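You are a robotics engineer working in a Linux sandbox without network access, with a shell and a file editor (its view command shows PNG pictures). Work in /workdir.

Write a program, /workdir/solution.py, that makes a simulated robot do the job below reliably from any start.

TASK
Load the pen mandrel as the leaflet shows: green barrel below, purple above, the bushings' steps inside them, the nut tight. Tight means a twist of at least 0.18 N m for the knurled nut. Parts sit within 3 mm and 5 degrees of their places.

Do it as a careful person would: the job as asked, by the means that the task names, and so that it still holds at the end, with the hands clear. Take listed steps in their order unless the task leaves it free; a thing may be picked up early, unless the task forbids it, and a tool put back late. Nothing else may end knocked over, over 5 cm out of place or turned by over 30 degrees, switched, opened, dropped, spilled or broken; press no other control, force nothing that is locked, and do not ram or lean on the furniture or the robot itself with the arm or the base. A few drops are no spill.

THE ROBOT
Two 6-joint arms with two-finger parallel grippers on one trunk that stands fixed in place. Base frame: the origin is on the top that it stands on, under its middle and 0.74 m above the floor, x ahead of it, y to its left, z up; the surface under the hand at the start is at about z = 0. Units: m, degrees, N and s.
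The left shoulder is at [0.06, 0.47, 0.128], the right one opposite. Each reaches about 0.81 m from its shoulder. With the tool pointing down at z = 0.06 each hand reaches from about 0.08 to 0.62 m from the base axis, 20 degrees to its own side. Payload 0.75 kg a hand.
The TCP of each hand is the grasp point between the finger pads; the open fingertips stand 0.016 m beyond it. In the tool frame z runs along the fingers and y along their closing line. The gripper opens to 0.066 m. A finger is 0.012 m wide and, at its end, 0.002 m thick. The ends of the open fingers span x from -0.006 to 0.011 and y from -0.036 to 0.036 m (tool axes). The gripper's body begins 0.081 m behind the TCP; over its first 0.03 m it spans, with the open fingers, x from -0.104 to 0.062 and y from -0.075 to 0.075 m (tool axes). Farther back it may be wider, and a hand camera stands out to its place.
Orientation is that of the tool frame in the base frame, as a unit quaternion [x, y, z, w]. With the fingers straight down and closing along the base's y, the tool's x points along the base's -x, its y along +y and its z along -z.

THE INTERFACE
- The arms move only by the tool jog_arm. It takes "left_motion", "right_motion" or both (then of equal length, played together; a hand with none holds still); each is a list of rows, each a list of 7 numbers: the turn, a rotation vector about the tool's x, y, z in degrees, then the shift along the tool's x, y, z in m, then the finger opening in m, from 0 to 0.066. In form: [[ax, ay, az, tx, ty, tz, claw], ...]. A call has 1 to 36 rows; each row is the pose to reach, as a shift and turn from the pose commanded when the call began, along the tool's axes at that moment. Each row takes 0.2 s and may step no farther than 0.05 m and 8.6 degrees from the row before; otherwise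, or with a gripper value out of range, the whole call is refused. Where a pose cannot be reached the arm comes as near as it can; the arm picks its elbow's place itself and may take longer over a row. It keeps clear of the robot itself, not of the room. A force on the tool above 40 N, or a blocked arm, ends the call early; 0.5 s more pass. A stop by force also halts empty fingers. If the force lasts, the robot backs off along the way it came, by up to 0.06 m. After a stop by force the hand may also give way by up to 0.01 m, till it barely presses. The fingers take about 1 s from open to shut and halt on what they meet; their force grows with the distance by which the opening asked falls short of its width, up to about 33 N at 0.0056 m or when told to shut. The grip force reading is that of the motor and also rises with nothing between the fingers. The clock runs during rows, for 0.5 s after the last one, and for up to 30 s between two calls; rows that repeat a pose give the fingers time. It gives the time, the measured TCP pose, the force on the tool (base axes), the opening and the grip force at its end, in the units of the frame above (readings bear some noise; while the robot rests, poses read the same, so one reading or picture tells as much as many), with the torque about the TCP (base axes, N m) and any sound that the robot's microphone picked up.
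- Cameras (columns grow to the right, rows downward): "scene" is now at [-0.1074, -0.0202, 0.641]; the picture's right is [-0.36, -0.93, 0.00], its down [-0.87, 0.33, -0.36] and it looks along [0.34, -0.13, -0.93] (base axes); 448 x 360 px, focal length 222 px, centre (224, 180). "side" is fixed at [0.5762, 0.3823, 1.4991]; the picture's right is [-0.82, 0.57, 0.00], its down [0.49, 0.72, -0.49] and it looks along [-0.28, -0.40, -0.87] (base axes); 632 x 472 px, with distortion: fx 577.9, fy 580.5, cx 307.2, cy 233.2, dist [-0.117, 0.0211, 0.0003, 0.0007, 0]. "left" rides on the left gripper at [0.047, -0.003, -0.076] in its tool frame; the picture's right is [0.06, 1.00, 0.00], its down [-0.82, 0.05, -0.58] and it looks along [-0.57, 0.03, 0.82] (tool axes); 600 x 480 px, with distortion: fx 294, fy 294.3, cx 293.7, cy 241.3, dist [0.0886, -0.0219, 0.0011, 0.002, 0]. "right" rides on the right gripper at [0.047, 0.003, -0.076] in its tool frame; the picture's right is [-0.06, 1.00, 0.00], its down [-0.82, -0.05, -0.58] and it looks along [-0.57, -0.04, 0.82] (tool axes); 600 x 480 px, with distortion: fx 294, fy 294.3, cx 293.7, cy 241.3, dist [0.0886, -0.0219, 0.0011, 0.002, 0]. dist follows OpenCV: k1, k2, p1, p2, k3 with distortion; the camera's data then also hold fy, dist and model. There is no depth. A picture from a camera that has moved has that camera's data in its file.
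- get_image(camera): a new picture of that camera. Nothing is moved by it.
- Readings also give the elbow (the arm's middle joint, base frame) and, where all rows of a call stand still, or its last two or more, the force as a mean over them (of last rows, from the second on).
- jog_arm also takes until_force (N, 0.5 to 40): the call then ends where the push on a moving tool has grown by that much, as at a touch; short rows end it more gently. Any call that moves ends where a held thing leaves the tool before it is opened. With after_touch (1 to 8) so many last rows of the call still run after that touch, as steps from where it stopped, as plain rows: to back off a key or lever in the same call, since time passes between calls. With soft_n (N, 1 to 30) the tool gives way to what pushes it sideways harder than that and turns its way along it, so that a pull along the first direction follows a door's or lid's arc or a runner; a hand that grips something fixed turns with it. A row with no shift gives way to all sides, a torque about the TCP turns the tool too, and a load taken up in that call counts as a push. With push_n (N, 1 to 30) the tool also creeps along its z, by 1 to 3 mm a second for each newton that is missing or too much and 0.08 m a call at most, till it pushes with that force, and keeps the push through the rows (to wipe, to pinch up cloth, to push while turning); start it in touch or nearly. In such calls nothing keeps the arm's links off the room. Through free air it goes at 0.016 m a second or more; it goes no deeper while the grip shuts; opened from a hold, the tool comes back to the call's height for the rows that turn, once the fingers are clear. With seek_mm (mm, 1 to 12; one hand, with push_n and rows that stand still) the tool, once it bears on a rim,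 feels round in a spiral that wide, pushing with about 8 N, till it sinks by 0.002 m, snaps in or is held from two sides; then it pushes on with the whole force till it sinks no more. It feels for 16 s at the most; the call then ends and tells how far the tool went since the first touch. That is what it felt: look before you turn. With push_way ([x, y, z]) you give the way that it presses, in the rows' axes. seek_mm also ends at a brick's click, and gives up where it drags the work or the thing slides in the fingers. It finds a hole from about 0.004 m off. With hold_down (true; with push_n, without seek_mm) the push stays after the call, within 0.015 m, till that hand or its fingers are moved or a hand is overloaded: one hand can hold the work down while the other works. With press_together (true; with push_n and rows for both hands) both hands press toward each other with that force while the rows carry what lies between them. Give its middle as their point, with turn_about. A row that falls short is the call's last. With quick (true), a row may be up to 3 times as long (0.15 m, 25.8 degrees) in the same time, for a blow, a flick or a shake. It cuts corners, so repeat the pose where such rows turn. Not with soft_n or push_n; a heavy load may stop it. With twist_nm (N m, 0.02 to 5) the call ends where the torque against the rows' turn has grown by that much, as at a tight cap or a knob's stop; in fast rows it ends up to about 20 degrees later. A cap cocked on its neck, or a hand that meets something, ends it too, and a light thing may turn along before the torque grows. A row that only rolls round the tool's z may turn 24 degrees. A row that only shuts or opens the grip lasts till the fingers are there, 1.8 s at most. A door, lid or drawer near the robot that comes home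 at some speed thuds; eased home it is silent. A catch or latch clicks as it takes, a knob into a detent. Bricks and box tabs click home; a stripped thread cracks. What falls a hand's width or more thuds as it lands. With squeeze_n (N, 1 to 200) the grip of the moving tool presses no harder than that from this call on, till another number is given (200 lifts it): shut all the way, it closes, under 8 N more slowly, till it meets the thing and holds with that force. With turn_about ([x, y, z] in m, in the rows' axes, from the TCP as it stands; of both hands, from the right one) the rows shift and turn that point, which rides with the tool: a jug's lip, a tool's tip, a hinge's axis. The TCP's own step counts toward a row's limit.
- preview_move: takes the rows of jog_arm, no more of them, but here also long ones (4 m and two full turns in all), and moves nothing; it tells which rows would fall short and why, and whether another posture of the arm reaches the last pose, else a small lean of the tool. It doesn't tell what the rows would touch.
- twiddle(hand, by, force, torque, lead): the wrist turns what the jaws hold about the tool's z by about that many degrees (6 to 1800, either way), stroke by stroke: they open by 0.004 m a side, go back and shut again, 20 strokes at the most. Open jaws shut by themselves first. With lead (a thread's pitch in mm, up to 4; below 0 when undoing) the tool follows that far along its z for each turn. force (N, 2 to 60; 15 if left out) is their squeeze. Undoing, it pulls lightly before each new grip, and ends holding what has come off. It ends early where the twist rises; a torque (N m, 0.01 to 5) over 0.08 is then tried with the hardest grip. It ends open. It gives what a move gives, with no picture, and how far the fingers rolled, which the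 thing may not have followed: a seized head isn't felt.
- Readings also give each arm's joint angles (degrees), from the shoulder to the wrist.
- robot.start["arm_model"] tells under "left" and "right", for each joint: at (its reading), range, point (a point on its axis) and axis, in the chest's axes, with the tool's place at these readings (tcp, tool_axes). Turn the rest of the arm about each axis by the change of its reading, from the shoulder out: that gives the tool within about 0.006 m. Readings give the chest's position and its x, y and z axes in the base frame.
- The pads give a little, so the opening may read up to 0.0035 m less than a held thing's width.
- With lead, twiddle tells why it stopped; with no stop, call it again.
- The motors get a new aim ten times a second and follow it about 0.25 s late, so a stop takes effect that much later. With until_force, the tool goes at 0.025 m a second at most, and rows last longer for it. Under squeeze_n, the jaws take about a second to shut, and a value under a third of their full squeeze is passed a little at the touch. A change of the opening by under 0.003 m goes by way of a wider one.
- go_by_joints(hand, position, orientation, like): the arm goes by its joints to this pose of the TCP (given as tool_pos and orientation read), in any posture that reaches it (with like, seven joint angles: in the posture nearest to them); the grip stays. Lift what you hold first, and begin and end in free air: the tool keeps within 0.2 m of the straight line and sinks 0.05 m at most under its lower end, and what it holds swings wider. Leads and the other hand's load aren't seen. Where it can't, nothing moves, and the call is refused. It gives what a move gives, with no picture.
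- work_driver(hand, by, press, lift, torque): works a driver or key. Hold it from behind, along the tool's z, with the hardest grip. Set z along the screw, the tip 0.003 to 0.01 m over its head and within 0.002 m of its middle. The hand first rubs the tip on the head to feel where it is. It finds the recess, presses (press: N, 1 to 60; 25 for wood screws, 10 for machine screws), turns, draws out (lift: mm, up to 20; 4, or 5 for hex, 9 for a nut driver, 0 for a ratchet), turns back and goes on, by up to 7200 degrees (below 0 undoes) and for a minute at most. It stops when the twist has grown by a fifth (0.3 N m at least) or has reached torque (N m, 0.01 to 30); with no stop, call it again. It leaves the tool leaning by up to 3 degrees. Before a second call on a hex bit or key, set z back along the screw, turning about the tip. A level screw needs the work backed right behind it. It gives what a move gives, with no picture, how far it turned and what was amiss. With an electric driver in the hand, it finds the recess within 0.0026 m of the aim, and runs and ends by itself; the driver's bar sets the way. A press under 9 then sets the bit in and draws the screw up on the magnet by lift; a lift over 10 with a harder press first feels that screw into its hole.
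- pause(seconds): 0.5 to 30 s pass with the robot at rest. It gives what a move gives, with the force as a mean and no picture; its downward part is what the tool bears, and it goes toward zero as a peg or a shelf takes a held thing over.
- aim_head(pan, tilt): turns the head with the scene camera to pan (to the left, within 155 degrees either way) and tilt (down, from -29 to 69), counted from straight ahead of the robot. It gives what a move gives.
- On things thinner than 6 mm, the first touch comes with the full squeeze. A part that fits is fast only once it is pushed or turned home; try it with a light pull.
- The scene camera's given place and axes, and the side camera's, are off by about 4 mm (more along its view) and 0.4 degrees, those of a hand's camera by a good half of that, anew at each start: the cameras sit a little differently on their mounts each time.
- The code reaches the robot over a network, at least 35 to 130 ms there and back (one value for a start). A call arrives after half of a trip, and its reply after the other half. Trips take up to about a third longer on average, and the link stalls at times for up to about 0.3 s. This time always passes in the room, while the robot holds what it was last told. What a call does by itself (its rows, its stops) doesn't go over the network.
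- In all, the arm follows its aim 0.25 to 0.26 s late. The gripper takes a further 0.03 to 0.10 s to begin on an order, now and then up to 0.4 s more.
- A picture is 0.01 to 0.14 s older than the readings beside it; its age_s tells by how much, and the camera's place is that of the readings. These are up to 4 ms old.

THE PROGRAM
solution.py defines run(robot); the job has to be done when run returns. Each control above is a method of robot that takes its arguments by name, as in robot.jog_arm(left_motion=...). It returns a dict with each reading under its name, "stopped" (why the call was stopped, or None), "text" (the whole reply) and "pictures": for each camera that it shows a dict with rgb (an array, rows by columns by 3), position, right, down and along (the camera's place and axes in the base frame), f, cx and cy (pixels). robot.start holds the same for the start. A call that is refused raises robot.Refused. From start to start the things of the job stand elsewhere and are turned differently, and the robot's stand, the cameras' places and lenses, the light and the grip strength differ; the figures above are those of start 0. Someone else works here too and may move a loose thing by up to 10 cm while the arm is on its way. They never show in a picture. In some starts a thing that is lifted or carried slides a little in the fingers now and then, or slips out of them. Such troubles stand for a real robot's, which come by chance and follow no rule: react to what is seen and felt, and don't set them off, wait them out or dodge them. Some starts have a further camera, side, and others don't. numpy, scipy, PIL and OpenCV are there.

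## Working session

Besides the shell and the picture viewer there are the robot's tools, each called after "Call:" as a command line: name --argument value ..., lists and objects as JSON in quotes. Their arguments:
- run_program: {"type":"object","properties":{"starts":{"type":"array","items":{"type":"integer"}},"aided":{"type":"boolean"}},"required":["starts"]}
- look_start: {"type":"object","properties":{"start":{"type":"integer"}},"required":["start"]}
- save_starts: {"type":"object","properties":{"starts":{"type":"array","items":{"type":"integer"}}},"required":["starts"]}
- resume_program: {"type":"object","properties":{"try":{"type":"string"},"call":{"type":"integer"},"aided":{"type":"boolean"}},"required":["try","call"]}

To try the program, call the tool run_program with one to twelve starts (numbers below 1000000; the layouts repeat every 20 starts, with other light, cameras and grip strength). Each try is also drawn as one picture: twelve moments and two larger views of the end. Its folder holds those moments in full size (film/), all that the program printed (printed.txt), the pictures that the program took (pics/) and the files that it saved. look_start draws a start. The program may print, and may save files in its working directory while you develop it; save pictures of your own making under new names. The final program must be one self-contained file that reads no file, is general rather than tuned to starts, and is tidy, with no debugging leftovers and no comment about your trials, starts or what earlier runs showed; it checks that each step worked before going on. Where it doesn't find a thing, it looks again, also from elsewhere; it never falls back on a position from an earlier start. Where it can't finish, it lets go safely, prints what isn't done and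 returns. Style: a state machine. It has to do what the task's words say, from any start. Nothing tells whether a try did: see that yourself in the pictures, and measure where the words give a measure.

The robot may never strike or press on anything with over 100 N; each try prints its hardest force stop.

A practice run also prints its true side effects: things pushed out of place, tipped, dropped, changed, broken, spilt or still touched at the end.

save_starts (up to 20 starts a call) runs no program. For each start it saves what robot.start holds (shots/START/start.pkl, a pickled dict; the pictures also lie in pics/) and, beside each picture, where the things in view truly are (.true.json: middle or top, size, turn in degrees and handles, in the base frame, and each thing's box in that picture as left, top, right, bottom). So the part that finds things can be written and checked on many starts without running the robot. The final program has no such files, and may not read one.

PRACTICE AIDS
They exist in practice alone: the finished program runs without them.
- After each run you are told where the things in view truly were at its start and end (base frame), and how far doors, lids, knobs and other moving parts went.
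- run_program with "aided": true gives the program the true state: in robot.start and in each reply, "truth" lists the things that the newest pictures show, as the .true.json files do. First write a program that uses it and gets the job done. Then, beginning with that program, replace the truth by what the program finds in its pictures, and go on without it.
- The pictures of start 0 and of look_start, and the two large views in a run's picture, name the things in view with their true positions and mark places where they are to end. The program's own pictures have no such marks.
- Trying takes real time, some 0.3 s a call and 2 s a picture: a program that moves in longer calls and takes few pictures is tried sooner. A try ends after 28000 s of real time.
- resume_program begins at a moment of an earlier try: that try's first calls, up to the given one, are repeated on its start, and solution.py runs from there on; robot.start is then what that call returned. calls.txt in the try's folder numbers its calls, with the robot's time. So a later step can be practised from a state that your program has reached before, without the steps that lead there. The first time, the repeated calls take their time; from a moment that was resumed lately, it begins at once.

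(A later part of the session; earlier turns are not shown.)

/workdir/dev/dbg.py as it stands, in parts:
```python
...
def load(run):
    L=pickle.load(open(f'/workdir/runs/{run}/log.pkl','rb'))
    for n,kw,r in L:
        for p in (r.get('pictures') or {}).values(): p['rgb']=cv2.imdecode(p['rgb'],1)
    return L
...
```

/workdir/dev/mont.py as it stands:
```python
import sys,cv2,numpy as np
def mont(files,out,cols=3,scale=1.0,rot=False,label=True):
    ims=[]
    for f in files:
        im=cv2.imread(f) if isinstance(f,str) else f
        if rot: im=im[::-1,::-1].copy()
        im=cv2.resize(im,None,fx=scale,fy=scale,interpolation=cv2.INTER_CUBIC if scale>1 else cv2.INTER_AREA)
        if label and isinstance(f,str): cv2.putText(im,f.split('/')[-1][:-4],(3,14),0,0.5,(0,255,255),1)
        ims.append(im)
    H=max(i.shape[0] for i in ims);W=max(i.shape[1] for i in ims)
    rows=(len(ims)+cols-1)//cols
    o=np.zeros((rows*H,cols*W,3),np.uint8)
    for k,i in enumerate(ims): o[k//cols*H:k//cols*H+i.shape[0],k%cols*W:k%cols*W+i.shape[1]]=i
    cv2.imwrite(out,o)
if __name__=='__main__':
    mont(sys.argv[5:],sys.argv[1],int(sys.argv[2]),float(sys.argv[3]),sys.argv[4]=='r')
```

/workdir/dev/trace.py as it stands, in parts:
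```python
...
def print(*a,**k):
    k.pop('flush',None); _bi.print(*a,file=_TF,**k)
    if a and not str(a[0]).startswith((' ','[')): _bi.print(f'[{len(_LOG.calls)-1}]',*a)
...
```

```bash
cd /workdir && sed -n 1,330p src/g_job.py
```

```text
# ---------------------------------------------------------------- the job

OVER_TIP = 0.038        # how high fingers and parts pass over the rod's tip
UPRIGHT_DEPTH = 0.075   # how far below the tip the upright hand may go
LEAN = 47               # the lean at which the hand passes beside the rod
LEANING_DEPTH = 0.119   # how far below the tip the leaning hand may go
FLAT_DEPTH = 0.045      # and how far the hand that leans still more
LYING_LEAN = -30        # the lean at which the hand takes a part that lies
PADS = np.array([3, 0, 7]) * MM
PAD_TIPS = np.array([2.5, 0, 11.5]) * MM
OPEN = 0.045
FULL_GRIP, RUNNING_GRIP, LIGHT_GRIP = 200, 15, 4
STROKE = 288            # how far one stroke turns the nut
SEATING_TORQUE = 0.1
TIGHT_TORQUE = 0.28     # the 0.18 N m that the nut needs, and the wrist's friction that shows in the reading
PATIENCE = 5            # how many troubles one part may give


class Job:
    """The state machine. Each state is a method that returns the next one."""

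    def __init__(self, robot):
        self.robot, self.arm = robot, Arm(robot)
        self.scene = None
        self.loose = []         # the parts that are still on the board
        self.homes = []         # the kinds and feet of the parts as they stood at first, on pegs and in sockets
        self.part = None        # the loose part that is wanted next
        self.hold = None        # the hand's swing and lean for taking it, and the point of the pads that is to meet it
        self.misses = []        # the swings and leans with which it was not got
        self.tip = None         # the rod's tip, as the hand camera last showed it from above
        self.placed = None      # the part that is on the rod but not yet on its seat
        self.strokes = 0        # how often the nut has been gripped and turned
        self.tight = False
        self.troubles = [0] * (len(ORDER) + 1)

    # What is known

    @property
    def loaded(self):
        return self.scene.loaded if self.scene else 0

    @property
    def kind(self):
        return ORDER[self.loaded]

    @property
    def yaw(self):
        """The hand's heading at the rod."""
        return self.arm.outward(self.scene.foot)

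    @property
    def across(self):
        """The heading across the board, away from the robot."""
        scene = self.scene
        return scene.yaw + 90 * np.sign((scene.board - self.arm.shoulder) @ heading(scene.yaw + 90))

    @property
    def seat(self):
        """The part that is wanted next, as it is to sit on the rod."""
        return self.scene.seats()[self.loaded]

    def held(self):
        return self.arm.held.out_of(*self.arm.pose)

    def held_lean(self):
        """The hand's lean at which the held part is upright."""
        along, _, down = self.arm.held.axis
        return np.degrees(np.arctan2(-along, -down))

    def clearance(self, pose, but=None):
        """The gap between the hand at this pose and the things on the board or behind it."""
        scene = self.scene
        solids = [*scene.stand()[1:], *scene.stack(), *(part.likeliest for part in self.loose if part is not but)]
        balls = [[*(solid.foot + solid.axis * height), solid.body.radius] for solid in solids
                 for height in np.arange(solid.body.length - 5 * MM, 0, -8 * MM)]
        balls += [[*(scene.foot + heading(yaw) * (DISC.radius - 0.011) + 0.011 * UP), 0.011]
                  for yaw in range(0, 360, 10)]
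        for kind, foot in self.homes:
            if kind.socketed and not (but and apart(foot, but.likeliest.foot) < 5 * MM):
                balls += [[*(foot + heading(scene.yaw + yaw) * 0.012), 7 * MM] for yaw in range(45, 360, 90)]
        behind, huge = heading(self.across), 10.0
        balls += [[*(scene.board + behind * (BOARD_WIDTH / 2 + 0.05) + huge * unit(behind - UP / 2)), huge]]
        return self.arm.gap(pose, np.array(balls))

    def is_free(self, pose):
        return not self.arm.held and all(self.clearance(step) > 0.025 for step in self.arm.path([pose], 0.02))

    # Moving

    def passing_height(self, axes):
        """The height at which a tool with these axes, and what it holds, passes over the rod's tip."""
        corners = [[0, 0, 0.016], [0.075, 0, -0.06], *([self.arm.held.foot] if self.arm.held else [])]
        return self.scene.tip[2] + OVER_TIP - (corners @ axes[2]).min()

    def route(self, pose):
        """The poses that lead up, over the rod's tip and down to this one."""
        arm = self.arm
        height = max(self.passing_height(axes) for axes in (arm.axes, pose[1], tool_axes(0)))
        ends = []
        for position, axes in (arm.pose, pose):
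            yaw = arm.outward(position)
            over = at_height(arm.shoulder + heading(yaw) * np.clip(apart(position, arm.shoulder), 0.17, 0.4), height)
            clear = position + (over - position) * [0.3, 0.3, 0]
            aloft = tool_axes(bearing(axes[:, 1]) - 90) if axes[2, 0] > 0 else axes
            unwound = [(over, tool_axes(yaw))] if axes[:, 1] @ heading(yaw + 90) < 0 else []
            ends.append([(at_height(position, max(position[2], 0.05)), axes),
                         (at_height(clear, max(position[2], 0.12)), axes), (over, aloft), *unwound])
        return [*ends[0], *reversed(ends[1]), pose]

    def go(self, pose, direct=False):
        if not self.arm.move(*([pose] if direct else self.route(pose))):
            raise Trouble("the hand did not get where it was sent")

    def over_rod(self, turn_by=0, back=0.0):
        yaw = self.yaw + turn_by
        axes = tool_axes(yaw)
        return at_height(self.scene.foot - heading(yaw) * back, self.passing_height(axes)), axes

    def beside_rod(self, height=0.16):
        return at_height(self.scene.foot - heading(self.yaw) * 0.05, height), tool_axes(self.yaw, LEAN)

    def carrying(self, foot, lean=None):
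        """The pose that holds the part's foot at this point; the part is upright unless a lean is given."""
        axes = tool_axes(self.yaw, self.held_lean() if lean is None else lean)
        return foot - axes @ self.arm.held.foot, axes

    def down_to(self, foot):
        """Lowers the held part till its foot is at this point or it bears on something. Gives what is left."""
        for _ in range(2):
            if self.arm.move(self.carrying(foot), pace=0.005, until_force=18):
                break
        return self.held().foot[2] - foot[2]

    def feel_in(self, spread):
        """Rubs the held part round on what it bears on, till it sinks in."""
        self.arm.stay(2, push_n=8, seek_mm=spread, push_way=(-UP @ self.arm.axes).tolist())
        self.arm.lag = np.zeros(6)

    def lean_to(self, lean):
        """Swings the hand about the held part, which stays on the rod and turns between the pads."""
        arm, held = self.arm, self.arm.held
        grip = (PADS - held.foot) @ held.axis
        pads, centre = held.foot + grip * held.axis, self.tip - 0.05 * UP
        self.down_to(centre - grip * UP)
        arm.stay(3, squeeze_n=LIGHT_GRIP)
        slack = np.degrees(2 * (held.body.bore - SHAFT.radius) / held.body.length) * np.sign(lean - self.held_lean())
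        leans = np.linspace(self.held_lean(), lean + slack, int(abs(lean - self.held_lean()) / 3) + 3)
        for part in np.array_split([*leans[1:], lean + slack / 2, lean], 3):
            if not arm.follow([(centre - tool_axes(self.yaw, to) @ pads, tool_axes(self.yaw, to)) for to in part]):
                raise Trouble("the hand could not lean over")
        arm.stay(3, squeeze_n=FULL_GRIP)
        axes = tool_axes(self.yaw, lean)
        arm.held = Solid(held.body, centre - grip * UP).into(centre - axes @ pads, axes)

    def let_go(self):
        """Opens the fingers and takes the hand off the rod."""
        arm = self.arm
        arm.held = None
        arm.grip(OPEN)
        if angle(arm.axes[:, 2], -UP) > LEAN - 10:
            self.go(self.beside_rod(arm.position[2] + 0.015), direct=True)
        else:
            self.go((at_height(arm.position, self.over_rod()[0][2]), arm.axes), direct=True)

    # Looking

    def look(self):
        picture = self.arm.picture()
        picture.balance(self.scene.board_points())
        return picture

    def board_views(self, swing=0, height=0.17):
        """Poses from which the hand camera looks over the board, two on either side of the mandrel."""
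        for along in (0.19, 0.12, -0.12, -0.19):
            point = self.scene.board + heading(self.across + 90) * along - heading(self.across) * 0.005
            yield at_height(point, height), tool_axes(self.across + swing)

    def close_views(self, point):
        """Poses from which the hand camera looks at a point from close by and from several sides."""
        for swing in (-50, 0, 50):
            yield at_height(point, point[2] + 0.07), tool_axes(self.arm.outward(point) + swing)

    def tour(self, poses):
        """Pictures from those of the poses that can be reached."""
        if not self.arm.held:
            self.arm.claw = self.arm.WIDE
        for pose in poses:
            if self.clearance(pose) > 0.01 and self.arm.in_reach(*self.route(pose)):
                self.go(pose, direct=self.is_free(pose))
                yield self.look()

    def sight_rod(self, picture, hidden_by=()):
        """Lays the stand and what is on it over the picture. Gives the twist about the tip that this takes."""
        scene = self.scene
        stand = scene.stand_edges(picture.eye, hidden_by)
        edges = np.vstack([stand, *scene.stack_edges(picture.eye, hidden_by)])
        ways = np.vstack([shifts_along(*np.diag([2, 2, 0.7]) * MM), turns_about(*np.diag([0.5, 0.5, 0.01]))])
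        start = climb(lambda trials, width: picture.support(moved(edges, trials @ ways, scene.tip), width),
                      np.full(6, 1.2), (4, 3, 2.5, 2, 1.5, 1.2, 1))
        by = refine(picture, edges, scene.tip, ways, start)
        fit = max(picture.agreement(moved(rows, by, scene.tip)) for rows in (stand, edges))
        if fit < 0.45 or np.linalg.norm(by[3:]) > 6 * MM:
            raise Moved("the mandrel is not where it was")
        return by

    def view_stack(self):
        """A picture of the mandrel from the side, with its camera placed by the stand."""
        pose = self.beside_rod(max(0.16, self.seat.foot[2] - 0.04))
        self.go(pose, direct=angle(self.arm.axes[:, 2], pose[1][:, 2]) < 10)
        picture = self.look()
        by = self.sight_rod(picture)
        back = turn(-by[:3])
        picture.eye = self.scene.tip + back @ (picture.eye - self.scene.tip - by[3:])
        picture.axes = back @ picture.axes
        return picture

    def rise(self, picture):
        """How far the part that is wanted next sits above its seat; None if it isn't on the rod."""
        solid = self.seat
        edges = outline(self.kind, solid, picture.eye, [self.scene.stand()[2]])
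        play = solid.body.bore - SHAFT.radius
        trials = np.array([[*(heading(self.yaw + 90)[:2] * side), lift] for side in np.linspace(-play, play, 9)
                           for lift in np.arange(-4, 16, 0.25) * MM])
        level = np.abs(edges[:, 5]) < 0.5
        merit = sum(picture.support(shifted(edges[which], trials)) for which in (level, ~level)) / 2
        return trials[merit.argmax(), 2] if merit.max() > 0.35 else None

    # The states that find things

    def find_mandrel(self):
        """Finds the board and the stand with the head's camera."""
        for head in (None, (-40, 65), (-70, 60), (0, 60), (-30, 45), (30, 60)):
            if head:
                self.robot.aim_head(pan=head[0], tilt=head[1])
            scene = find_scene(Picture(self.robot.get_image(camera="scene")["pictures"]["scene"]))
            if scene:
                scene.loaded, self.scene = self.loaded, scene
                return self.survey
        raise Moved("the mandrel is not to be seen")

    def survey(self):
        """Corrects the arm's readings against pictures of the stand and the board, and finds the parts in them."""
        arm, pictures = self.arm, []
        fingers = arm.held or arm.find_fingers(arm.picture())
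        for picture in self.tour([self.over_rod(), self.over_rod(80), self.over_rod(-70, 0.02), self.beside_rod(),
                                  *self.board_views()]):
            if not fingers:
                fingers = arm.find_fingers(arm.picture())
                arm.place(picture, arm.errors)
            pictures.append(picture)
            doubt = 2 if len(pictures) == 1 else 1
            align(picture, self.scene.edges, doubt * np.repeat([np.radians(1.5), 4 * MM], 3))
            calibrate(arm, self.scene, pictures)
        fits = [picture.agreement(self.scene.edges(picture.eye)) for picture in pictures]
        if not fingers or len(fits) < 3 or np.median(fits) < 0.45:
            raise Moved("the pictures do not agree with the arm's readings")
        self.tip = self.scene.tip
        self.loose = find_parts(pictures, self.scene, set(ORDER[self.loaded:]))
        self.homes = [(kind, part.solid[kind].foot) for kind, part in assign(self.loose, ORDER[self.loaded:])]
        return self.carry if arm.held else self.take_stock if any(self.troubles) else self.choose

    def search(self):
        """Looks over the board anew, each time also from elsewhere, for the parts that are still loose."""
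        swing = (135, 90, -90, 45, -45)[self.troubles[self.loaded] % 5]
        pictures = list(self.tour([self.over_rod(-70, 0.02), self.over_rod(80), *self.board_views(),
                                   *reversed(list(self.board_views(swing, 0.2)))]))
        kinds = set(ORDER[self.loaded:])
        self.loose = find_parts(pictures, self.scene, kinds)
        if self.kind is not NUT:
            plain = [part.likeliest.middle for part in self.loose if max(part.merit.values()) > 0.6]
            strays = [point for point in lying_spots(pictures, self.scene, self.kind)
                      if all(apart(point, middle) > 0.02 for middle in plain)]
            pictures += self.tour(pose for point in strays[:4] for pose in self.close_views(point))
            self.loose = find_parts(pictures, self.scene, kinds, fallen=self.kind)
        for part in self.loose:
            for kind, foot in self.homes:
                if kind in part.solid and apart(part.solid[kind].foot, foot) < 5 * MM:
                    part.merit[kind] += 0.2
        return self.choose

    def pick_out(self):
        parts = [part for kind, part in assign(self.loose, ORDER[self.loaded:]) if kind is self.kind]
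        if not parts:
            raise Trouble(f"no {self.kind.name} is to be had")
        return min(parts, key=lambda part: apart(part.likeliest.foot, self.arm.shoulder))

    def choose(self):
        self.part = self.pick_out()
        return self.approach

    # The states that fetch a part

    def grasp(self, lift=0.0, spare=0.0):
        """The pose for taking the wanted part, or one that is so far above it, or so much farther from the arm."""
        solid, (swing, lean, pads) = self.part.solid[self.kind], self.hold
        outward = self.arm.outward(solid.middle)
        yaw = (bearing(solid.axis) if solid.lies else outward) + swing
        axes = tool_axes(yaw, lean)
        height = solid.body.belly if solid.lies else self.kind.grip + 6 * MM * abs(axes[2, 0])
        aside = heading(yaw) * (heading(yaw) @ heading(outward)) * (spare + min(0.4 * lift, 6 * MM))
        return solid.foot + solid.axis * height + lift * UP + aside - axes @ pads, axes

    def standing_holds(self):
        """The ways to take a part that stands, each with a cost. Near the arm's foot the pads' edge has to do."""
        holds = [(swing, lean, 0) for swing in range(-90, 91, 10) for lean in (0, -8, -16, 12, 24)]
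        holds += [(swing, lean, edge) for swing in range(-12, 13, 3) for lean in (0, -16) for edge in (0, 2, 3.5, 5)]
        for swing, lean, edge in dict.fromkeys(holds):
            pads = PADS * [self.kind is not NUT, 1, 1] + [edge * MM, 0, 0]
            yield abs(swing) / 8 + abs(lean) / 4 + edge + 15 * (lean > 0), (swing, lean, pads)

    def lying_holds(self, solid):
        """The ways to take a part that lies, each with a cost. The best let the hand set it up by leaning over."""
        for swing, lean, share in product((0, 180), (LYING_LEAN, -15, 0, 15), (0, -0.25, 0.25)):
            sets_up = lean == LYING_LEAN and (swing == 0 or self.kind.reversible)
            twisting = angle(heading(bearing(solid.axis) + swing), heading(self.arm.outward(solid.middle)))
            pads = PAD_TIPS + share * solid.body.length * tool_axes(0, lean)[0]
            yield twisting / 30 + 15 * (not sets_up) + 12 * abs(share), (swing, lean, pads)

    def choose_hold(self):
        """Finds a hold that is in reach, and as cheap and as clear of everything as may be. Tells if there is one."""
        solid, options = self.part.solid[self.kind], []
        self.arm.claw = 2 * solid.body.radius + 0.011 if solid.lies else OPEN
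        for cost, self.hold in self.lying_holds(solid) if solid.lies else self.standing_holds():
            gap = min(self.clearance(self.grasp(lift), self.part) for lift in (0, 0.05, 0.12))
            if gap > (-2 * MM if solid.lies else 4 * MM):
                options.append((cost + max(0.0, 0.015 - gap) / MM + 20 * self.misses.count(self.hold[:2]), self.hold))
        for margin in (3 * MM, 0.0):
            for _, self.hold in sorted(options, key=lambda option: option[0]):
```

```bash
cd /workdir && sed -n 330,640p src/g_job.py
```

```text
            for _, self.hold in sorted(options, key=lambda option: option[0]):
                position, axes = self.grasp()
                if self.arm.in_reach(*self.route((position - heading(self.arm.outward(position)) * margin, axes))):
                    return True
        return False

    def pass_over(self, reason):
        print(f"what was taken for the {self.kind.name} {reason}")
        self.loose.remove(self.part)
        return self.choose

    def approach(self):
        """Goes over the part and makes sure of it from close by."""
        part = self.part
        if not self.choose_hold():
            return self.pass_over("is out of reach")
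        self.go(self.grasp(0.05))
        picture = self.look()
        close = {kind: locate(picture, kind, solid, 9 * MM) for kind, solid in part.solid.items()}
        if not any(is_there(*found) for found in close.values()):
            return self.pass_over("is not there")
        for kind, (solid, merit) in close.items():
            part.solid[kind], part.merit[kind] = solid, (2 * part.merit[kind] + merit) / 3
        return self.pick_up if self.pick_out() is part else self.choose

    def pick_up(self):
        arm, part, kind = self.arm, self.part, self.kind
        arm.move(self.grasp(0.012), pace=0.008)
        part.solid[kind], merit = locate(self.look(), kind, part.solid[kind], 5 * MM)
        if not is_there(part.solid[kind], merit + 0.05):
            raise Trouble(f"the {kind.name} is not where it was")
        self.misses.append(self.hold[:2])
        for spare in (0.0, 2 * MM, 4 * MM):
            if arm.move(self.grasp(spare=spare)):
                break
        if arm.settle(self.grasp(spare=spare), within=1 * MM, tries=7) > 4.5 * MM:
            raise Trouble(f"the fingers do not get round the {kind.name}")
        arm.ease()
        arm.grip(0.0, squeeze_n=FULL_GRIP)
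        if abs(arm.opening + 0.5 * MM - 2 * kind.body.radius) > 3.5 * MM:
            raise Trouble(f"the {kind.name} is not between the fingers")
        held = part.solid[kind].into(*arm.pose)
        arm.held = held.reversed() if kind.reversible and held.axis[0] > 0.7 else held
        arm.held.foot[1] = arm.held.axis[1] = 0
        self.loose.remove(part)
        self.placed, self.misses = None, []
        if not arm.move(raised(arm.pose, 0.02), pace=0.005):
            arm.move(self.grasp(0.02), pace=0.005)
        return self.carry

    def put_down(self):
        """Sets the held part down at the wanted part's place, and lets go."""
        arm = self.arm
        self.go(self.grasp(0.05))
        arm.move(self.grasp(0.012), self.grasp(), pace=0.005, until_force=15)
        arm.ease()
        arm.held = None
        arm.grip(2 * self.kind.body.radius + 0.011)

    def lay_out(self):
        """Lays the held part on a free place of the board, from where it can be taken the way that sets it up."""
        arm, scene, kind, part, hold = self.arm, self.scene, self.kind, self.part, self.hold
        taken = [*(foot for _, foot in self.homes), *(other.likeliest.middle for other in self.loose)]
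        aslant = 0 if hold[0] == 0 else 180 if kind.reversible else 35
        for point in sorted(scene.board_points(), key=lambda point: -scene.room(point, taken))[:60]:
            self.part = Sighting({kind: 1.0}, {kind: lying(kind, point, scene, arm.outward(point) + aslant)})
            poses = []
            for self.hold in ((hold[0] * kind.reversible, LYING_LEAN, PAD_TIPS), hold):
                poses.append(self.grasp(spare=0.02))
            if all(self.clearance(pose) > 5 * MM and arm.in_reach(*self.route(pose)) for pose in poses):
                self.put_down()
                self.loose.append(self.part)
                return self.approach
        self.part, self.hold = part, hold
        raise Trouble(f"there is no room to turn the {kind.name}")

    def carry(self):
        """Takes the part over the rod, and measures there where both of them are."""
        arm = self.arm
        if abs(self.held_lean()) > 100 + LYING_LEAN:
            return self.lay_out
        above = OVER_TIP if self.held_lean() < LEAN else 0.015
        self.go(self.carrying(self.scene.tip + above * UP, max(self.held_lean(), 0)))
        picture = self.look()
        solid, merit = locate_held(picture, self.held(), arm.axes, arm.position + arm.axes @ PADS)
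        if merit < 0.4:
            raise Trouble(f"the {self.kind.name} is not to be seen in the fingers")
        arm.held = solid.into(*arm.pose)
        self.tip = self.scene.tip + self.sight_rod(picture, [solid])[3:] * [1, 1, 0]
        return self.start_nut if self.kind is NUT else self.thread

    # The states that load it

    def set_on_tip(self, depth, slack):
        """Lowers the held part over the rod's tip by depth, and feels for the bore if it is short by over slack."""
        over = self.carrying(self.tip + 4 * MM * UP)
        self.arm.move(raised(over, 0.015), over, pace=0.012)
        self.arm.settle(over)
        if self.down_to(self.tip - depth * UP) > slack:
            self.feel_in(4)
            foot = self.held().foot
            if apart(foot, self.tip) > 5 * MM or foot[2] > self.tip[2] - depth + slack:
                raise Trouble(f"the {self.kind.name} does not find the rod's tip")
            self.tip = at_height(foot, self.tip[2])

    def thread(self):
        """Slips the part over the rod's tip."""
        self.set_on_tip(7 * MM, 3.5 * MM)
        deeper = self.tip - 0.018 * UP
        if self.held().foot[2] > deeper[2] and self.down_to(deeper) > 6 * MM:
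            raise Trouble(f"the {self.kind.name} does not go on the rod")
        self.placed = self.held()
        return self.lower

    def lower(self):
        """Slides the part down to its seat, or as near to it as the hand may go, and lets go."""
        arm = self.arm
        seat = at_height(self.tip, self.seat.foot[2])
        depth = UPRIGHT_DEPTH if self.held_lean() < LEAN else FLAT_DEPTH
        if self.carrying(seat)[0][2] < self.tip[2] - depth - 0.01:
            self.lean_to(LEAN)
            depth = LEANING_DEPTH
        short = max(0.0, self.tip[2] - depth - self.carrying(seat)[0][2])
        if self.kind in (GREEN, PURPLE):
            self.down_to(seat + (STEP + 4 * MM) * UP)
            arm.settle(self.carrying(seat + (STEP + 4 * MM) * UP), within=0.5 * MM)
        if self.down_to(seat + (short + 1 * MM) * UP) > 2.8 * MM and self.kind.sunk:
            self.feel_in(3)
        self.let_go()
        return self.check

    def check(self):
        """Looks from the side whether the part has reached its seat."""
        rise = self.rise(self.view_stack())
        if rise is None:
            raise Trouble(f"the {self.kind.name} is not on the rod")
        self.placed = Solid(self.kind.body, at_height(self.tip, self.seat.foot[2] + rise))
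        if rise > 2.5 * MM or (self.kind is NUT and not self.tight):
            return self.reseat
        self.scene.loaded += 1
        return self.choose if self.loaded < len(ORDER) else self.finish

    def reseat(self):
        """Takes hold again of a part that is not home, and works it down."""
        arm = self.arm
        self.troubles[self.loaded] += 1
        if self.troubles[self.loaded] > PATIENCE:
            raise Trouble(f"the {self.kind.name} does not go down to its seat")
        if self.kind is NUT:
            self.tight = False
            self.go(self.at_nut(0))
            return self.run_down
        axes = tool_axes(self.yaw, LEAN)
        pose = self.placed.middle - axes @ PADS, axes
        self.go((pose[0] - heading(self.yaw) * 0.035, axes), direct=True)
        arm.move(pose, pace=0.01)
        arm.settle(pose)
        arm.grip(0.0, squeeze_n=FULL_GRIP)
        arm.held = self.placed.into(*pose)
        self.feel_in(3)
        self.let_go()
        return self.check

    # The states that screw the nut on

    def at_nut(self, swing, ahead=0.0):
        yaw = self.yaw + swing
        return self.placed.foot + 0.019 * UP + ahead * heading(yaw), tool_axes(yaw)

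    def take_nut(self, squeeze, ahead=0.0):
        """Winds the wrist back, centres the hand on the nut by pictures from two sides, and grips it."""
        arm, nut = self.arm, self.placed
        self.strokes += 1
        if self.strokes > 18:
            raise Trouble("the nut does not get tight")
        arm.move(self.at_nut(-20))
        for swing in (60, 150):
            arm.move(self.at_nut(swing))
            arm.settle(self.at_nut(swing), tries=2)
            seen, merit = locate(self.look(), NUT, nut, 6 * MM)
            if merit < 0.4:
                raise Trouble("the nut is not on the rod's tip")
            closing = heading(self.yaw + swing + 90)
            nut.foot = nut.foot + closing * ((seen.foot - nut.foot) @ closing)
        arm.settle(self.at_nut(150, ahead), within=0.4 * MM)
        arm.grip(0.0, squeeze_n=squeeze)
        if abs(arm.opening + 2 * MM - 2 * NUT.body.radius) > 4 * MM:
            raise Trouble("the nut is not between the fingers")

    def start_nut(self):
        """Sets the nut on the rod's tip and gives it its first turn."""
        arm = self.arm
        self.set_on_tip(3 * MM, 2.7 * MM)
        position, axes = arm.pose
        spins = turn(-np.radians(np.arange(5, 121, 5))[:, None] * UP)
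        arm.follow([(self.tip + spin @ (position - self.tip), spin @ axes) for spin in spins])
        self.placed, arm.held = Solid(NUT.body, self.tip - 2 * MM * UP), None
        arm.grip(OPEN)
        return self.run_down

    def run_down(self):
        """Turns the nut by one stroke, with a grip that slips before the stand would turn."""
        arm, nut = self.arm, self.placed
        self.take_nut(RUNNING_GRIP)
        free = arm.roll(STROKE, 36, twist_nm=SEATING_TORQUE)
        arm.grip(OPEN)
        lowest = self.seat.foot[2] - 2 * MM
        nut.foot[2] = max(lowest, nut.foot[2] - free * THREAD_PITCH * STROKE / 360)
        return self.run_down if free and nut.foot[2] > lowest else self.tighten

    def tighten(self):
        """Turns the nut slowly with the hardest grip, till the wrist feels the twist that makes it tight."""
        arm = self.arm
        self.take_nut(FULL_GRIP, PADS[0])
        torques = []
        while len(torques) < 12 and not self.tight:
            arm.roll(2, 2)
            torques.append(arm.torque[2])
            self.tight = sum(torque > TIGHT_TORQUE for torque in torques) > 1
        arm.grip(OPEN)
        if not self.tight:
            return self.tighten if max(torques) > 1.5 * SEATING_TORQUE else self.run_down
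        self.scene.foot = self.scene.foot + (self.placed.foot - self.tip) * [1, 1, 0]
        self.tip = at_height(self.placed.foot, self.tip[2])
        self.let_go()
        return self.check

    def finish(self):
        self.go(self.over_rod(0, 0.1))
        return self.report

    def report(self):
        if self.loaded < len(ORDER):
            print("Not done:", ", ".join(kind.name for kind in ORDER[self.loaded:]))
        return None

    # The states that deal with troubles

    def after(self, trouble):
        """The state that follows a trouble."""
        print(trouble)
        self.troubles[self.loaded] += 1
        if isinstance(trouble, Lost):
            self.arm.held = None
        if self.troubles[self.loaded] > PATIENCE:
            return self.give_up if self.troubles[self.loaded] < PATIENCE + 4 else self.report
        return self.back_off if isinstance(trouble, Moved) else self.recover

    def get_clear(self):
        """Lets go of a part that is on the rod, and lifts the hand."""
        arm = self.arm
        if not arm.claw and (self.placed or not arm.held):
            arm.held = None
            arm.grip(min(arm.opening + 0.012, OPEN))
        if self.scene:
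            arm.move(*self.route(arm.pose)[:3], pace=0.02)
        if not arm.held:
            arm.grip(OPEN)

    def recover(self):
        self.get_clear()
        return self.carry if self.arm.held else self.take_stock

    def back_off(self):
        """Takes the arm out of the head's view, to find the mandrel anew."""
        self.get_clear()
        self.arm.move((at_height(self.arm.shoulder + heading(0) * 0.3, 0.32), tool_axes(0)))
        return self.find_mandrel

    def take_stock(self):
        """Looks whether the part that was wanted last is on the rod."""
        if self.loaded == len(ORDER):
            return self.finish
        return self.search if self.rise(self.view_stack()) is None else self.check

    def give_up(self):
        """Leaves a held part on the rod or where it was taken from, and lifts the hand."""
        if self.arm.held and not self.placed:
            self.put_down()
        self.get_clear()
        return self.report


def run(robot):
    job = Job(robot)
    state = job.find_mandrel
    while state:
        try:
            state = state()
        except (Trouble, robot.Refused) as trouble:
            state = job.after(trouble)
```

```bash
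cd /workdir && for r in 022_start90 022_start92 024_start90 024_start91 024_start92 024_start94 024_start95; do echo "== $r"; grep -n "leant on" runs/$r/trace.txt | head -3 | cut -c1-420; n=$(grep -n "leant on" runs/$r/trace.txt | head -1 | cut -d: -f1); sed -n "$((n-6)),$((n-1))p" runs/$r/trace.txt | cut -c1-220; done; cat /tmp/tail_lay.py; cat dev/trace.py
```

```text
== 022_start90
137:   [207] {} p [ 0.2092 -0.0093  0.0825] f [-6.8, -21.7, -0.4] tz -0.02 w 0.0343 ['the right upper arm leant on something, up to 14 N']
140:   [209] {} p [ 0.2067 -0.0153  0.0385] f [4.9, 18.9, -1.3] tz 0.0 w 0.0343 ['the right upper arm leant on something, up to 16 N']
[198] t=338.2 carry green barrel
[198] t=338.2 lay_out green barrel
[201] t=338.2 put_down green barrel
   [203] {'until_force': 15} p [ 0.2067 -0.0248  0.0361] f [0.9, 0.9, 14.3] tz 0.0 w 0.0196 
[205] t=350.1 approach green barrel
      hold swing 0 lean -30 edge -0.5 LIES 0
== 022_start92
242:   [280] {} p [ 0.2117 -0.0151  0.0851] f [-9.4, -27.0, -1.2] tz -0.01 w 0.0347 ['the right upper arm leant on something, up to 18 N']
245:   [282] {} p [ 0.2119 -0.0136  0.0562] f [-5.8, -16.0, 7.4] tz 0.02 w 0.0347 ['the right upper arm leant on something, up to 32 N', 'hardest press of base, trunk or arm so far: 32 N']
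247:   [284] {} p [ 0.2075 -0.021   0.0312] f [3.5, 7.2, 9.2] tz 0.05 w 0.0347 ['the right upper arm leant on something, up to 33 N', 'hardest press of base, trunk or arm so far: 33 N']
[271] t=476.7 carry purple barrel
[271] t=476.7 lay_out purple barrel
[275] t=476.7 put_down purple barrel
   [277] {'until_force': 15} p [ 0.2083 -0.0253  0.04  ] f [-3.4, -9.9, -0.7] tz -0.04 w 0.0198 ["stopped in row 11 (right hand): the force on the tool changed by as much as was asked; the commanded pose now lies on the 
[278] t=486.5 approach purple barrel
      hold swing 0 lean -30 edge -0.5 LIES 0
== 024_start90
32:   [36] {} p [ 0.2315 -0.0326  0.0865] f [2.9, 6.0, 1.6] tz -0.02 w 0.0148 ['right hand out of reach, approached as far as the arm can: row 8 (row 8: joint 5 at its end (1 is at the shoulder); short by 0.008 m and 8.0 degrees)', 'the right upper arm leant on something, up to 91 N', 'hardest press of base, trunk or arm so far: 91 N', 'stopped in row 8 (right hand): the arm was blocked (upper arm on something outsid
34:   [37] {} p [ 0.2316 -0.0324  0.086 ] f [5.0, 8.8, 0.7] tz 0.01 w 0.0447 ['the right upper arm leant on something, up to 17 N', 'hardest press of base, trunk or arm so far: 91 N']
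      locate black spacer 0.55 by [ 0.5  0.8 -0.4]
[29] t=90.2 pick_up upper end bushing
      locate upper end bushing 0.64 by [-0.1  0.2 -0.1]
      settle True [-0.  -0.  -0.1  0.4 -0.  -1.6]
   [33] {'squeeze_n': 200} p [ 0.1598 -0.0518  0.0463] f [2.5, 8.9, 0.3] tz -0.01 w 0.0148 
      r_read 0.4222 [76.8 21.7 97.6 -4.1 61.7  2.8]
== 024_start91
29:   [37] {} p [ 0.258 -0.006  0.087] f [-0.2, -0.3, 4.1] tz 0.03 w 0.0196 ['right hand out of reach, approached as far as the arm can: row 7 (row 7: joint 5 at its end (1 is at the shoulder); short by 0.004 m and 7.0 degrees)', 'the right upper arm leant on something, up to 45 N', 'hardest press of base, trunk or arm so far: 43 N', 'stopped in row 7 (right hand): the arm was blocked (upper arm on something outside)
31:   [38] {} p [ 0.2584 -0.0065  0.0849] f [4.0, 6.3, 1.6] tz 0.07 w 0.0454 ['the right upper arm leant on something, up to 24 N', 'hardest press of base, trunk or arm so far: 43 N']
      locate green barrel 0.65 by [ 0.   0.3 -0. ]
[29] t=87.8 pick_up green barrel
      locate green barrel 0.63 by [-0.7 -0.4  0.5]
      settle True [0.1 0.1 0.2 0.1 0.6 0. ]
   [34] {'squeeze_n': 200} p [ 0.2427 -0.3678  0.0505] f [0.9, 0.7, 5.8] tz 0.05 w 0.0196 
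      r_read 0.1999 [ 29.2 -16.6 144.1  -0.4  54.3  -0.7]
== 024_start92
32:   [82] {} p [ 0.2178 -0.0384  0.0588] f [-7.2, -19.7, 0.3] tz 0.02 w 0.0147 ['right hand out of reach, approached as far as the arm can: row 8 (row 8: joint 5 at its end (1 is at the shoulder); short by 0.007 m and 8.0 degrees)', 'the right upper arm leant on something, up to 16 N']
34:   [83] {} p [ 0.218  -0.038   0.0592] f [-1.8, -2.4, 2.3] tz -0.04 w 0.0454 ['the right upper arm leant on something, up to 4 N']
38:   [84] {} p [ 0.2191 -0.0517  0.0805] f [6.2, 22.1, -0.8] tz -0.08 w 0.0454 ['right hand out of reach, approached as far as the arm can: row 4 (row 4: joint 5 at its end (1 is at the shoulder); short by 0.017 m and 0.0 degrees)', 'the right upper arm leant on something, up to 4 N']
      locate black spacer 0.64 by [ 0.4  2.3 -0.1]
[74] t=90.6 pick_up lower end bushing
      locate lower end bushing 0.78 by [ 0.1  0.6 -1.2]
      settle True [ 0.2 -0.2 -0.   0.7  0.1  0.7]
   [79] {'squeeze_n': 200} p [ 0.1665 -0.3966  0.0318] f [-4.7, -1.3, 3.0] tz 0.04 w 0.0148 
      r_read 0.1260 [ 34.6 -17.3 151.5   0.2  60.9  -2.3]
== 024_start94
32:   [36] {} p [ 0.2337 -0.044   0.0607] f [-11.8, -17.1, 2.7] tz -0.04 w 0.0149 ['the right upper arm leant on something, up to 29 N']
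34:   [37] {} p [ 0.2337 -0.0436  0.0629] f [-13.3, -19.9, 2.1] tz -0.08 w 0.0448 ['the right upper arm leant on something, up to 31 N', 'hardest press of base, trunk or arm so far: 31 N']
38:   [38] {} p [ 0.2103 -0.0973  0.2858] f [0.4, 1.9, -2.7] tz 0.06 w 0.0448 ['the right upper arm leant on something, up to 29 N', 'hardest press of base, trunk or arm so far: 31 N']
      locate lower end bushing 0.59 by [-0.9  4.6  0.1]
[29] t=91.4 pick_up upper end bushing
      locate upper end bushing 0.62 by [-0.2  0.6 -0.1]
      settle True [-0.3 -0.  -0.1  0.2 -0.  -0.6]
   [33] {'squeeze_n': 200} p [ 0.1697 -0.0604  0.0455] f [1.7, 4.0, 0.8] tz -0.04 w 0.0149 
      r_read 0.4227 [75.  19.8 98.9  3.3 59.9 -0.3]
== 024_start95
29:   [37] {} p [ 0.2538 -0.0077  0.1109] f [3.2, 5.6, 2.8] tz -0.02 w 0.0194 ['right hand out of reach, approached as far as the arm can: row 5 (row 5: joint 5 at its end (1 is at the shoulder); short by 0.003 m and 4.0 degrees)', 'the right upper arm leant on something, up to 50 N', 'hardest press of base, trunk or arm so far: 49 N', 'stopped in row 6 (right hand): the arm was blocked (upper arm on something outsid
31:   [38] {} p [ 0.2539 -0.0077  0.1082] f [1.4, 4.2, 0.4] tz -0.03 w 0.0454 ['the right upper arm leant on something, up to 16 N', 'hardest press of base, trunk or arm so far: 49 N']
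95:   [97] {} p [ 0.2264 -0.0175  0.0903] f [-11.7, -29.5, -1.5] tz 0.01 w 0.0316 ['the right upper arm leant on something, up to 27 N', 'hardest press of base, trunk or arm so far: 49 N']
      locate purple barrel 0.71 by [-0.1  0.6  1. ]
[29] t=88.3 pick_up purple barrel
      locate purple barrel 0.64 by [-0.2 -0.7  0.8]
      settle True [-0.2  0.  -0.1  0.1 -0.3 -1.2]
   [34] {'squeeze_n': 200} p [ 0.2397 -0.0886  0.0493] f [-2.0, -4.5, 0.0] tz -0.07 w 0.0194 
      r_read 0.4160 [64.7 19.3 99.   1.5 62.  -1. ]

import os
_START=int(os.getcwd().split('start')[-1]) if 'start' in os.getcwd() else 0
_K=[STEP_DOWN,GREEN,STEP_UP,DOUBLE,STEP_DOWN,PURPLE][_START%6]
_O=list(ORDER); _O.remove(_K); ORDER=(_K,*_O)
_carry=Job.carry; _S=dict(dropped=False,laid=False)
def _slip(job):
    if _S['dropped']: return _carry(job)
    _S['dropped']=True; A=job.arm; g=np.random.default_rng(_START)
    p=job.scene.board+[.0,.19,0] if _K is not PURPLE and _K is not GREEN else job.scene.board+[.02,.22,0]
    p=p+[.03,0,0]
    yaw=A.outward(p)+g.uniform(-100,100)
    job.go((at_height(p,.11),tool_axes(yaw))); A.move((at_height(p,.045+_K.body.length/2),tool_axes(yaw,-50)))
    print('  TEST drop',job.kind.name,A.position)
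    A.held=None; A.grip(OPEN); raise Lost('test: dropped')
Job.carry=_slip
_lh=Job.lying_holds
Job.lying_holds=lambda job,so:[(c+100*(h[1]==LYING_LEAN and not _S['laid']),h) for c,h in _lh(job,so)]
_pd=Job.put_down
def _put(job): _pd(job); _S['laid']=True
Job.put_down=_put
def _low(job):
    job.get_clear(); job.view_stack(); return job.finish
Job.lower=_low
PATIENCE=3


# ---- dev tracing
import time as _time, functools as _ft
np.set_printoptions(precision=4, suppress=True, linewidth=200)
_N=[0]
import builtins as _bi
_TF=open('trace.txt','w',buffering=1)
def print(*a,**k):
    k.pop('flush',None); _bi.print(*a,file=_TF,**k)
    if a and not str(a[0]).startswith((' ','[')): _bi.print(f'[{len(_LOG.calls)-1}]',*a)
def _ov(name,pic,sets,around=None,half=110,sc=2):
    im=cv2.resize((255*(pic.rgb[...,::-1]/255.)**.75).astype(np.uint8),None,fx=sc,fy=sc,interpolation=cv2.INTER_CUBIC)
    for edges,col in zip(sets,[(0,0,255),(0,255,255),(255,255,0)]):
        uv=pic.project(edges[:,:3]); ok=pic.shows(uv)
        for u in (uv[ok]+.5)*sc-.5: cv2.circle(im,(int(round(u[0]*16)),int(round(u[1]*16))),13,col,-1,cv2.LINE_AA,4)
    if around is not None:
        c=(np.clip(pic.project(around),half,pic.size-half)*sc).astype(int); h=half*sc
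        im=im[c[1]-h:c[1]+h,c[0]-h:c[0]+h]
    im=im[::-1,::-1].copy(); _N[0]+=1
    cv2.putText(im,f'{_N[0]} c{len(_LOG.calls)-1} {name}',(3,16),0,.55,(255,255,255),2)
    cv2.imwrite(f'ov{_N[0]:03d}_{name.split()[0]}.jpg',im,[1,92])
def _wrap(owner,name,after,before=None):
    f=owner[name] if isinstance(owner,dict) else getattr(owner,name,None)
    if f is None: return
    @_ft.wraps(f)
    def g(*a,**k):
        if before: before(*a,**k)
        r=f(*a,**k)
        if after: after(r,*a,**k)
        return r
    if isinstance(owner,dict): owner[name]=g
    else: setattr(owner,name,g)
def _truth(job):
    for n,kw,r in reversed(_LOG.calls):
        if r.get('truth'):
            st=[t for t in r['truth'] if t['name']=='mandrel stand']
            if not st: return
            c=np.array(st[0]['centre'])
            o=[f"{t['name']} {((np.array(t['centre'])-c)[:2]*1e3).round().tolist()} z{t.get('foot_top_z')} t{t.get('tilt')}" for t in r['truth'] if np.linalg.norm((np.array(t['centre'])-c)[:2])<.03 and 'board' not in t['name'] and 'stand' not in t['name']]
            print('      truth:',c[:2],'yaw',st[0]['yaw'],'; '.join(o)); return
def _state(name):
    def before(job,*a,**k):
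        print(f"[{len(_LOG.calls)-1}] t={getattr(job.arm,'reply',{}).get('time')} {name}", ORDER[job.loaded].name if job.loaded<8 else '',flush=True)
    _wrap(Job,name,None,before)
for _n in 'find_mandrel survey search choose approach pick_up carry thread lower check reseat screw finish lean_to feel_in back_off take_stock get_clear let_go refind recover give_up put_down lay_out confirm tighten start_nut run_down'.split(): _state(_n)
def _call(r,arm,control,**k):
    rep=arm.reply
    x=[a for a in rep['text'].split('\n') if not a.startswith(('stops so','time','left_','right_','chest','head','right joints','left joints'))]
    opts={a:b for a,b in k.items() if a not in('right_motion','push_way')}
    if x or opts or not r: print(f'   [{len(_LOG.calls)-1}]',opts,'p',arm.position,'f',rep['right_ft_force'],'tz',rep['right_ft_torque'][2],'w',arm.opening,x or '')
_wrap(Arm,'call',_call)
_wrap(Arm,'settle',lambda r,arm,pose,**k: print('      settle',r<.003,(twist(*arm.pose,*pose)*([57.3]*3+[1e3]*3)).round(1)))
def _loc(r,pic,kind,solid,reach):
    print(f'      locate {kind.name} {r[1]:.2f} by',((r[0].foot-solid.foot)*1e3).round(1))
    if r[1]>.5 or reach<.007: _ov(f'loc {kind.name} {r[1]:.2f}',pic,[outline(kind,r[0],pic.eye)],r[0].middle)
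_wrap(globals(),'locate',_loc)
def _held(r,pic,solid,axes,pads):
    print(f'      held {r[1]:.2f} foot by',((r[0].foot-solid.foot)@axes*1e3).round(1),'axis',np.degrees(solid.axis@axes)[:2].round(1),'->',np.degrees(r[0].axis@axes)[:2].round(1))
    _ov(f'held {r[1]:.2f}',pic,[r[0].edges(pic.eye)],r[0].middle)
_wrap(globals(),'locate_held',_held)
def _rod(by,job,pic,hidden_by=()):
    e=moved(job.scene.stand_edges(pic.eye,hidden_by),by,job.scene.tip)
    print('      rod',(by*([57.3]*3+[1e3]*3)).round(1),'agr %.2f'%pic.agreement(e)); _truth(job)
    if hidden_by: _ov('rod',pic,[e],job.scene.tip)
_wrap(Job,'sight_rod',_rod)
def _rise(r,job,pic):
    print('      rise',job.kind.name,None if r is None else round(r*1e3,1))
    so=job.seat
    _ov('rise',pic,[shifted(so.edges(pic.eye),[0,0,r or 0]),job.scene.stand_edges(pic.eye,[so])],so.middle)
_wrap(Job,'rise',_rise)
def _found(r,pics,scene,kinds,*a,**k):
    print('      scene',scene)
    for p in r: print('      ',p.likeliest.middle,'L%.0f'%bearing(p.likeliest.axis) if p.likeliest.lies else '',{k.name:round(float(m),2) for k,m in p.merit.items()})
_wrap(globals(),'find_parts',_found)
_wrap(globals(),'calibrate',lambda _,arm,sc,pics: print('      cal',np.round([p.agreement(sc.edges(p.eye)) for p in pics],2),np.degrees(arm.errors[:5]).round(1)))
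_wrap(Job,'down_to',lambda r,job,foot,**k: print('      down_to %.4f left %.1f'%(foot[2],r*1e3)))
def _hold(r,job):
    A=job.arm; sw,le,pads=job.hold; so=job.part.solid[job.kind]
    print('      hold' if r else '      NO HOLD','swing %.0f lean %.0f edge %.1f'%(sw,le,pads[0]*1e3-3),'LIES %.0f'%((bearing(so.axis)+sw-A.outward(so.middle)+180)%360-180) if so.lies else '')
_wrap(Job,'choose_hold',_hold)
def _grip(r,A,claw,**k):
    if claw==0: print('      r_read %.4f'%apart(A.reading[1]+A.reading[2]@PADS,A.shoulder),np.degrees(A.reading[0]).round(1))
_wrap(Arm,'grip',_grip)
def _tr(job):
    for n,kw,r in reversed(_LOG.calls):
        if r.get('truth'): return [(t['name'][:1],t['centre'],t.get('yaw'),t.get('tilt')) for t in r['truth'] if t['name'] in('mandrel stand','knurled nut')]
_wrap(Job,'take_nut',lambda r,job,*a: print('      took',job.placed.foot,_tr(job)))
_wrap(Arm,'roll',lambda r,A,by,rows,**k: print('      rolled',r,'j7 %.0f'%np.degrees(A.reading[0][5]),A.torque[2],A.opening))
```

```bash
cd /workdir/dev && cat dbg.py | head -40; python - <<'E'
import dbg, numpy as np, pickle
for run,ns in (('022_start90',range(204,211)),('022_start92',range(278,286)),('024_start90',range(34,39)),('024_start94',range(34,40)),('024_start95',range(95,99))):
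    L=pickle.load(open(f'../runs/{run}/log.pkl','rb')) if False else dbg.load(run)
    calls=L['calls'] if isinstance(L,dict) else L[1] if isinstance(L,tuple) else L
    print(run)
    for n in ns:
        name,kw,r=calls[n]
        if 'right_elbow' in r: print(n,name,r['right_tool_pos'],r['right_elbow'],r['right_joint angles'],[l for l in r['text'].split('\n') if 'leant' in l])
E
```

```text
import sys,glob,pickle
sys.path.insert(0,'/workdir/dev')
src=''.join(open(f).read() for f in sorted(glob.glob('/workdir/src/*.py')))
exec(compile(src,'src','exec'),globals())
from mont import mont
np.set_printoptions(precision=4, suppress=True, linewidth=200)
def overlay(pic,edges,sc=1,around=None,half=60,col=(0,0,255),im=None,flip=True):
    if im is None:
        im=cv2.resize((255*(pic.rgb[...,::-1]/255.)**.75).astype(np.uint8),None,fx=sc,fy=sc,interpolation=cv2.INTER_CUBIC)
    uv=pic.project(edges[:,:3]); ok=pic.shows(uv)
    for u in (uv[ok]+.5)*sc-.5: cv2.circle(im,(int(round(u[0]*16)),int(round(u[1]*16))),10 if sc<2 else 16,col,-1,cv2.LINE_AA,4)
    if around is not None:
        c=(np.clip(pic.project(around),half,pic.size-half)*sc).astype(int); h=half*sc
        im=im[c[1]-h:c[1]+h,c[0]-h:c[0]+h]
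    return im[::-1,::-1].copy() if flip else im
def load(run):
    L=pickle.load(open(f'/workdir/runs/{run}/log.pkl','rb'))
    for n,kw,r in L:
        for p in (r.get('pictures') or {}).values(): p['rgb']=cv2.imdecode(p['rgb'],1)
    return L
def scatter(x,y,c=None,W=300,H=240,title=''):
    im=np.full((H,W,3),255,np.uint8); x=np.asarray(x);y=np.asarray(y); mx=abs(x).max()*1.1+1e-9; my=abs(y).max()*1.1+1e-9
    cv2.line(im,(0,H//2),(W,H//2),(200,)*3); cv2.line(im,(W//2,0),(W//2,H),(200,)*3); cv2.rectangle(im,(0,0),(W-1,H-1),(0,0,0))
    for i in range(len(x)):
        k=0 if c is None else float(np.clip(c[i],-1,1))
        cv2.circle(im,(int(W/2*(1+x[i]/mx)),int(H/2*(1-y[i]/my))),3,(int(255*max(-k,0)),int(200*(1-abs(k))),int(255*max(k,0))),-1,cv2.LINE_AA)
    cv2.putText(im,f'{title} x{mx:.2f} y{my:.2f}',(3,14),0,.45,(0,0,0)); return im
class Fake: pass
def pictures_of(run):
    L=load(run); r=Fake(); r.start=L[0][2]; A=Arm(r); A.find_fingers(A.picture(r.start['pictures']['right'])); P=[]
    for k,(n,kw,rep) in enumerate(L):
        if 'right_tool_pos' in rep: A.read(rep)
        if n=='get_image' and 'right' in rep['pictures']: P.append(A.picture(rep['pictures']['right'])); P[-1].call=k; P[-1].opening=A.opening
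    return L,A,P
def survey_of(run):
    out,b,y,f=pickle.load(open(f'/workdir/runs/{run}/survey.pkl','rb')); sc=Scene(b,y,f); P=[]
    for d in out:
        p=Picture(dict(rgb=d['rgb'],position=d['eye'],right=d['axes'][:,0],down=d['axes'][:,1],along=d['axes'][:,2],f=d['focal'][0],fy=d['focal'][1],cx=d['centre'][0],cy=d['centre'][1],dist=d['dist']))
        p.blocked=d['blocked']; p.balance(sc.board_points()); P.append(p)
    return P,sc
022_start90
204 jog_arm [0.2127, -0.0344, 0.0284] [0.1082, -0.313, 0.384] [72.2, 21.1, 0.0, 102.1, -5.0, 43.4, 0.2] []
205 jog_arm [0.2131, -0.0351, 0.0286] [0.1082, -0.313, 0.384] [72.2, 21.1, 0.0, 102.1, -5.2, 43.6, 0.2] []
207 jog_arm [0.2183, -0.0147, 0.0748] [0.1456, -0.1975, 0.2412] [72.4, 57.1, 0.0, 32.0, -4.4, 121.7, -1.1] ['the right upper arm leant on something, up to 14 N']
209 jog_arm [0.2168, -0.0223, 0.0309] [0.1439, -0.2009, 0.2453] [72.3, 56.5, 0.0, 42.0, -4.3, 113.5, -0.6] ['the right upper arm leant on something, up to 16 N']
022_start92
278 jog_arm [0.2085, -0.022, 0.0388] [0.1239, -0.2825, 0.364] [71.6, 28.8, 0.0, 85.6, 0.3, 65.1, -2.4] []
280 jog_arm [0.2119, -0.0118, 0.0817] [0.1475, -0.2064, 0.2555] [71.5, 54.1, 0.0, 35.6, 0.2, 118.8, -1.9] ['the right upper arm leant on something, up to 18 N']
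282 jog_arm [0.2121, -0.0104, 0.0528] [0.148, -0.2039, 0.2537] [71.5, 54.3, 0.0, 40.5, 0.4, 113.0, -1.5] ['the right upper arm leant on something, up to 32 N']
284 jog_arm [0.2077, -0.0179, 0.0277] [0.148, -0.2039, 0.2537] [71.6, 54.3, 0.0, 45.8, 0.8, 109.3, -1.5] ['the right upper arm leant on something, up to 33 N']
285 jog_arm [0.2091, -0.0171, 0.0292] [0.148, -0.2039, 0.2537] [71.6, 54.3, 0.0, 45.5, 0.5, 109.3, -1.8] ['the right upper arm leant on something, up to 10 N']
024_start90
34 jog_arm [0.1706, -0.0552, 0.0595] [0.0952, -0.3149, 0.3874] [76.8, 20.4, 0.0, 95.2, -4.1, 65.1, 2.3] []
35 jog_arm [0.2391, -0.0438, 0.1033] [0.125, -0.3073, 0.3803] [68.7, 24.0, 0.0, 80.5, -3.6, 76.8, 24.9] []
36 jog_arm [0.2392, -0.0388, 0.0778] [0.186, -0.2162, 0.25] [63.4, 55.4, 0.0, 36.8, 11.3, 122.9, 23.2] ['the right upper arm leant on something, up to 91 N']
37 jog_arm [0.2393, -0.0387, 0.0773] [0.186, -0.2162, 0.25] [63.4, 55.3, 0.0, 36.9, 11.2, 122.8, 23.2] ['the right upper arm leant on something, up to 17 N']
38 jog_arm [0.2112, -0.1022, 0.2844] [0.0962, -0.3684, 0.4117] [69.6, 9.9, 0.0, 66.6, -4.1, 104.8, 24.9] []
024_start94
34 jog_arm [0.1613, -0.0546, 0.0685] [0.0968, -0.3259, 0.3944] [75.1, 18.0, 0.0, 97.1, 3.0, 63.1, 0.0] []
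35 jog_arm [0.2232, -0.0385, 0.1112] [0.1225, -0.3171, 0.3852] [67.8, 21.7, 0.0, 82.6, 3.5, 74.5, 48.8] []
36 jog_arm [0.2276, -0.0361, 0.0655] [0.2123, -0.2433, 0.2627] [55.5, 52.0, 0.0, 52.4, 35.8, 112.5, 39.6] ['the right upper arm leant on something, up to 29 N']
37 jog_arm [0.2276, -0.0357, 0.0677] [0.2123, -0.2433, 0.2627] [55.5, 51.9, 0.0, 52.1, 36.0, 112.9, 39.6] ['the right upper arm leant on something, up to 31 N']
38 jog_arm [0.2006, -0.092, 0.2864] [0.1026, -0.3693, 0.4127] [68.0, 9.9, 0.0, 66.1, 3.4, 103.5, 49.2] ['the right upper arm leant on something, up to 29 N']
39 jog_arm [0.201, -0.0921, 0.2871] [0.1026, -0.3693, 0.4127] [68.0, 9.9, 0.0, 66.0, 3.2, 103.5, 49.2] []
024_start95
95 jog_arm [0.2191, -0.0344, 0.0354] [0.115, -0.3186, 0.3885] [69.4, 20.4, 0.0, 101.7, 1.9, 43.6, -1.2] []
97 jog_arm [0.2224, -0.0176, 0.0912] [0.1582, -0.2092, 0.2557] [69.8, 53.9, 0.0, 34.3, 1.4, 120.8, -0.6] ['the right upper arm leant on something, up to 27 N']
```

```bash
cd /workdir && ls runs/024_start90 | grep -v "^ov" ; ls runs/024_start90/film; ls runs/022_start92/film
```

```text
calls.txt
film
film.png
log.pkl
pics
printed.txt
solution.py
trace.txt
00_0s.png
01_7s.png
02_32s.png
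03_49s.png
04_84s.png
05_103s.png
06_117s.png
07_142s.png
08_182s.png
09_227s.png
10_270s.png
11_298s.png
00_0s.png
01_14s.png
02_46s.png
03_92s.png
04_122s.png
05_144s.png
06_185s.png
07_251s.png
08_312s.png
09_370s.png
10_467s.png
11_531s.png
```

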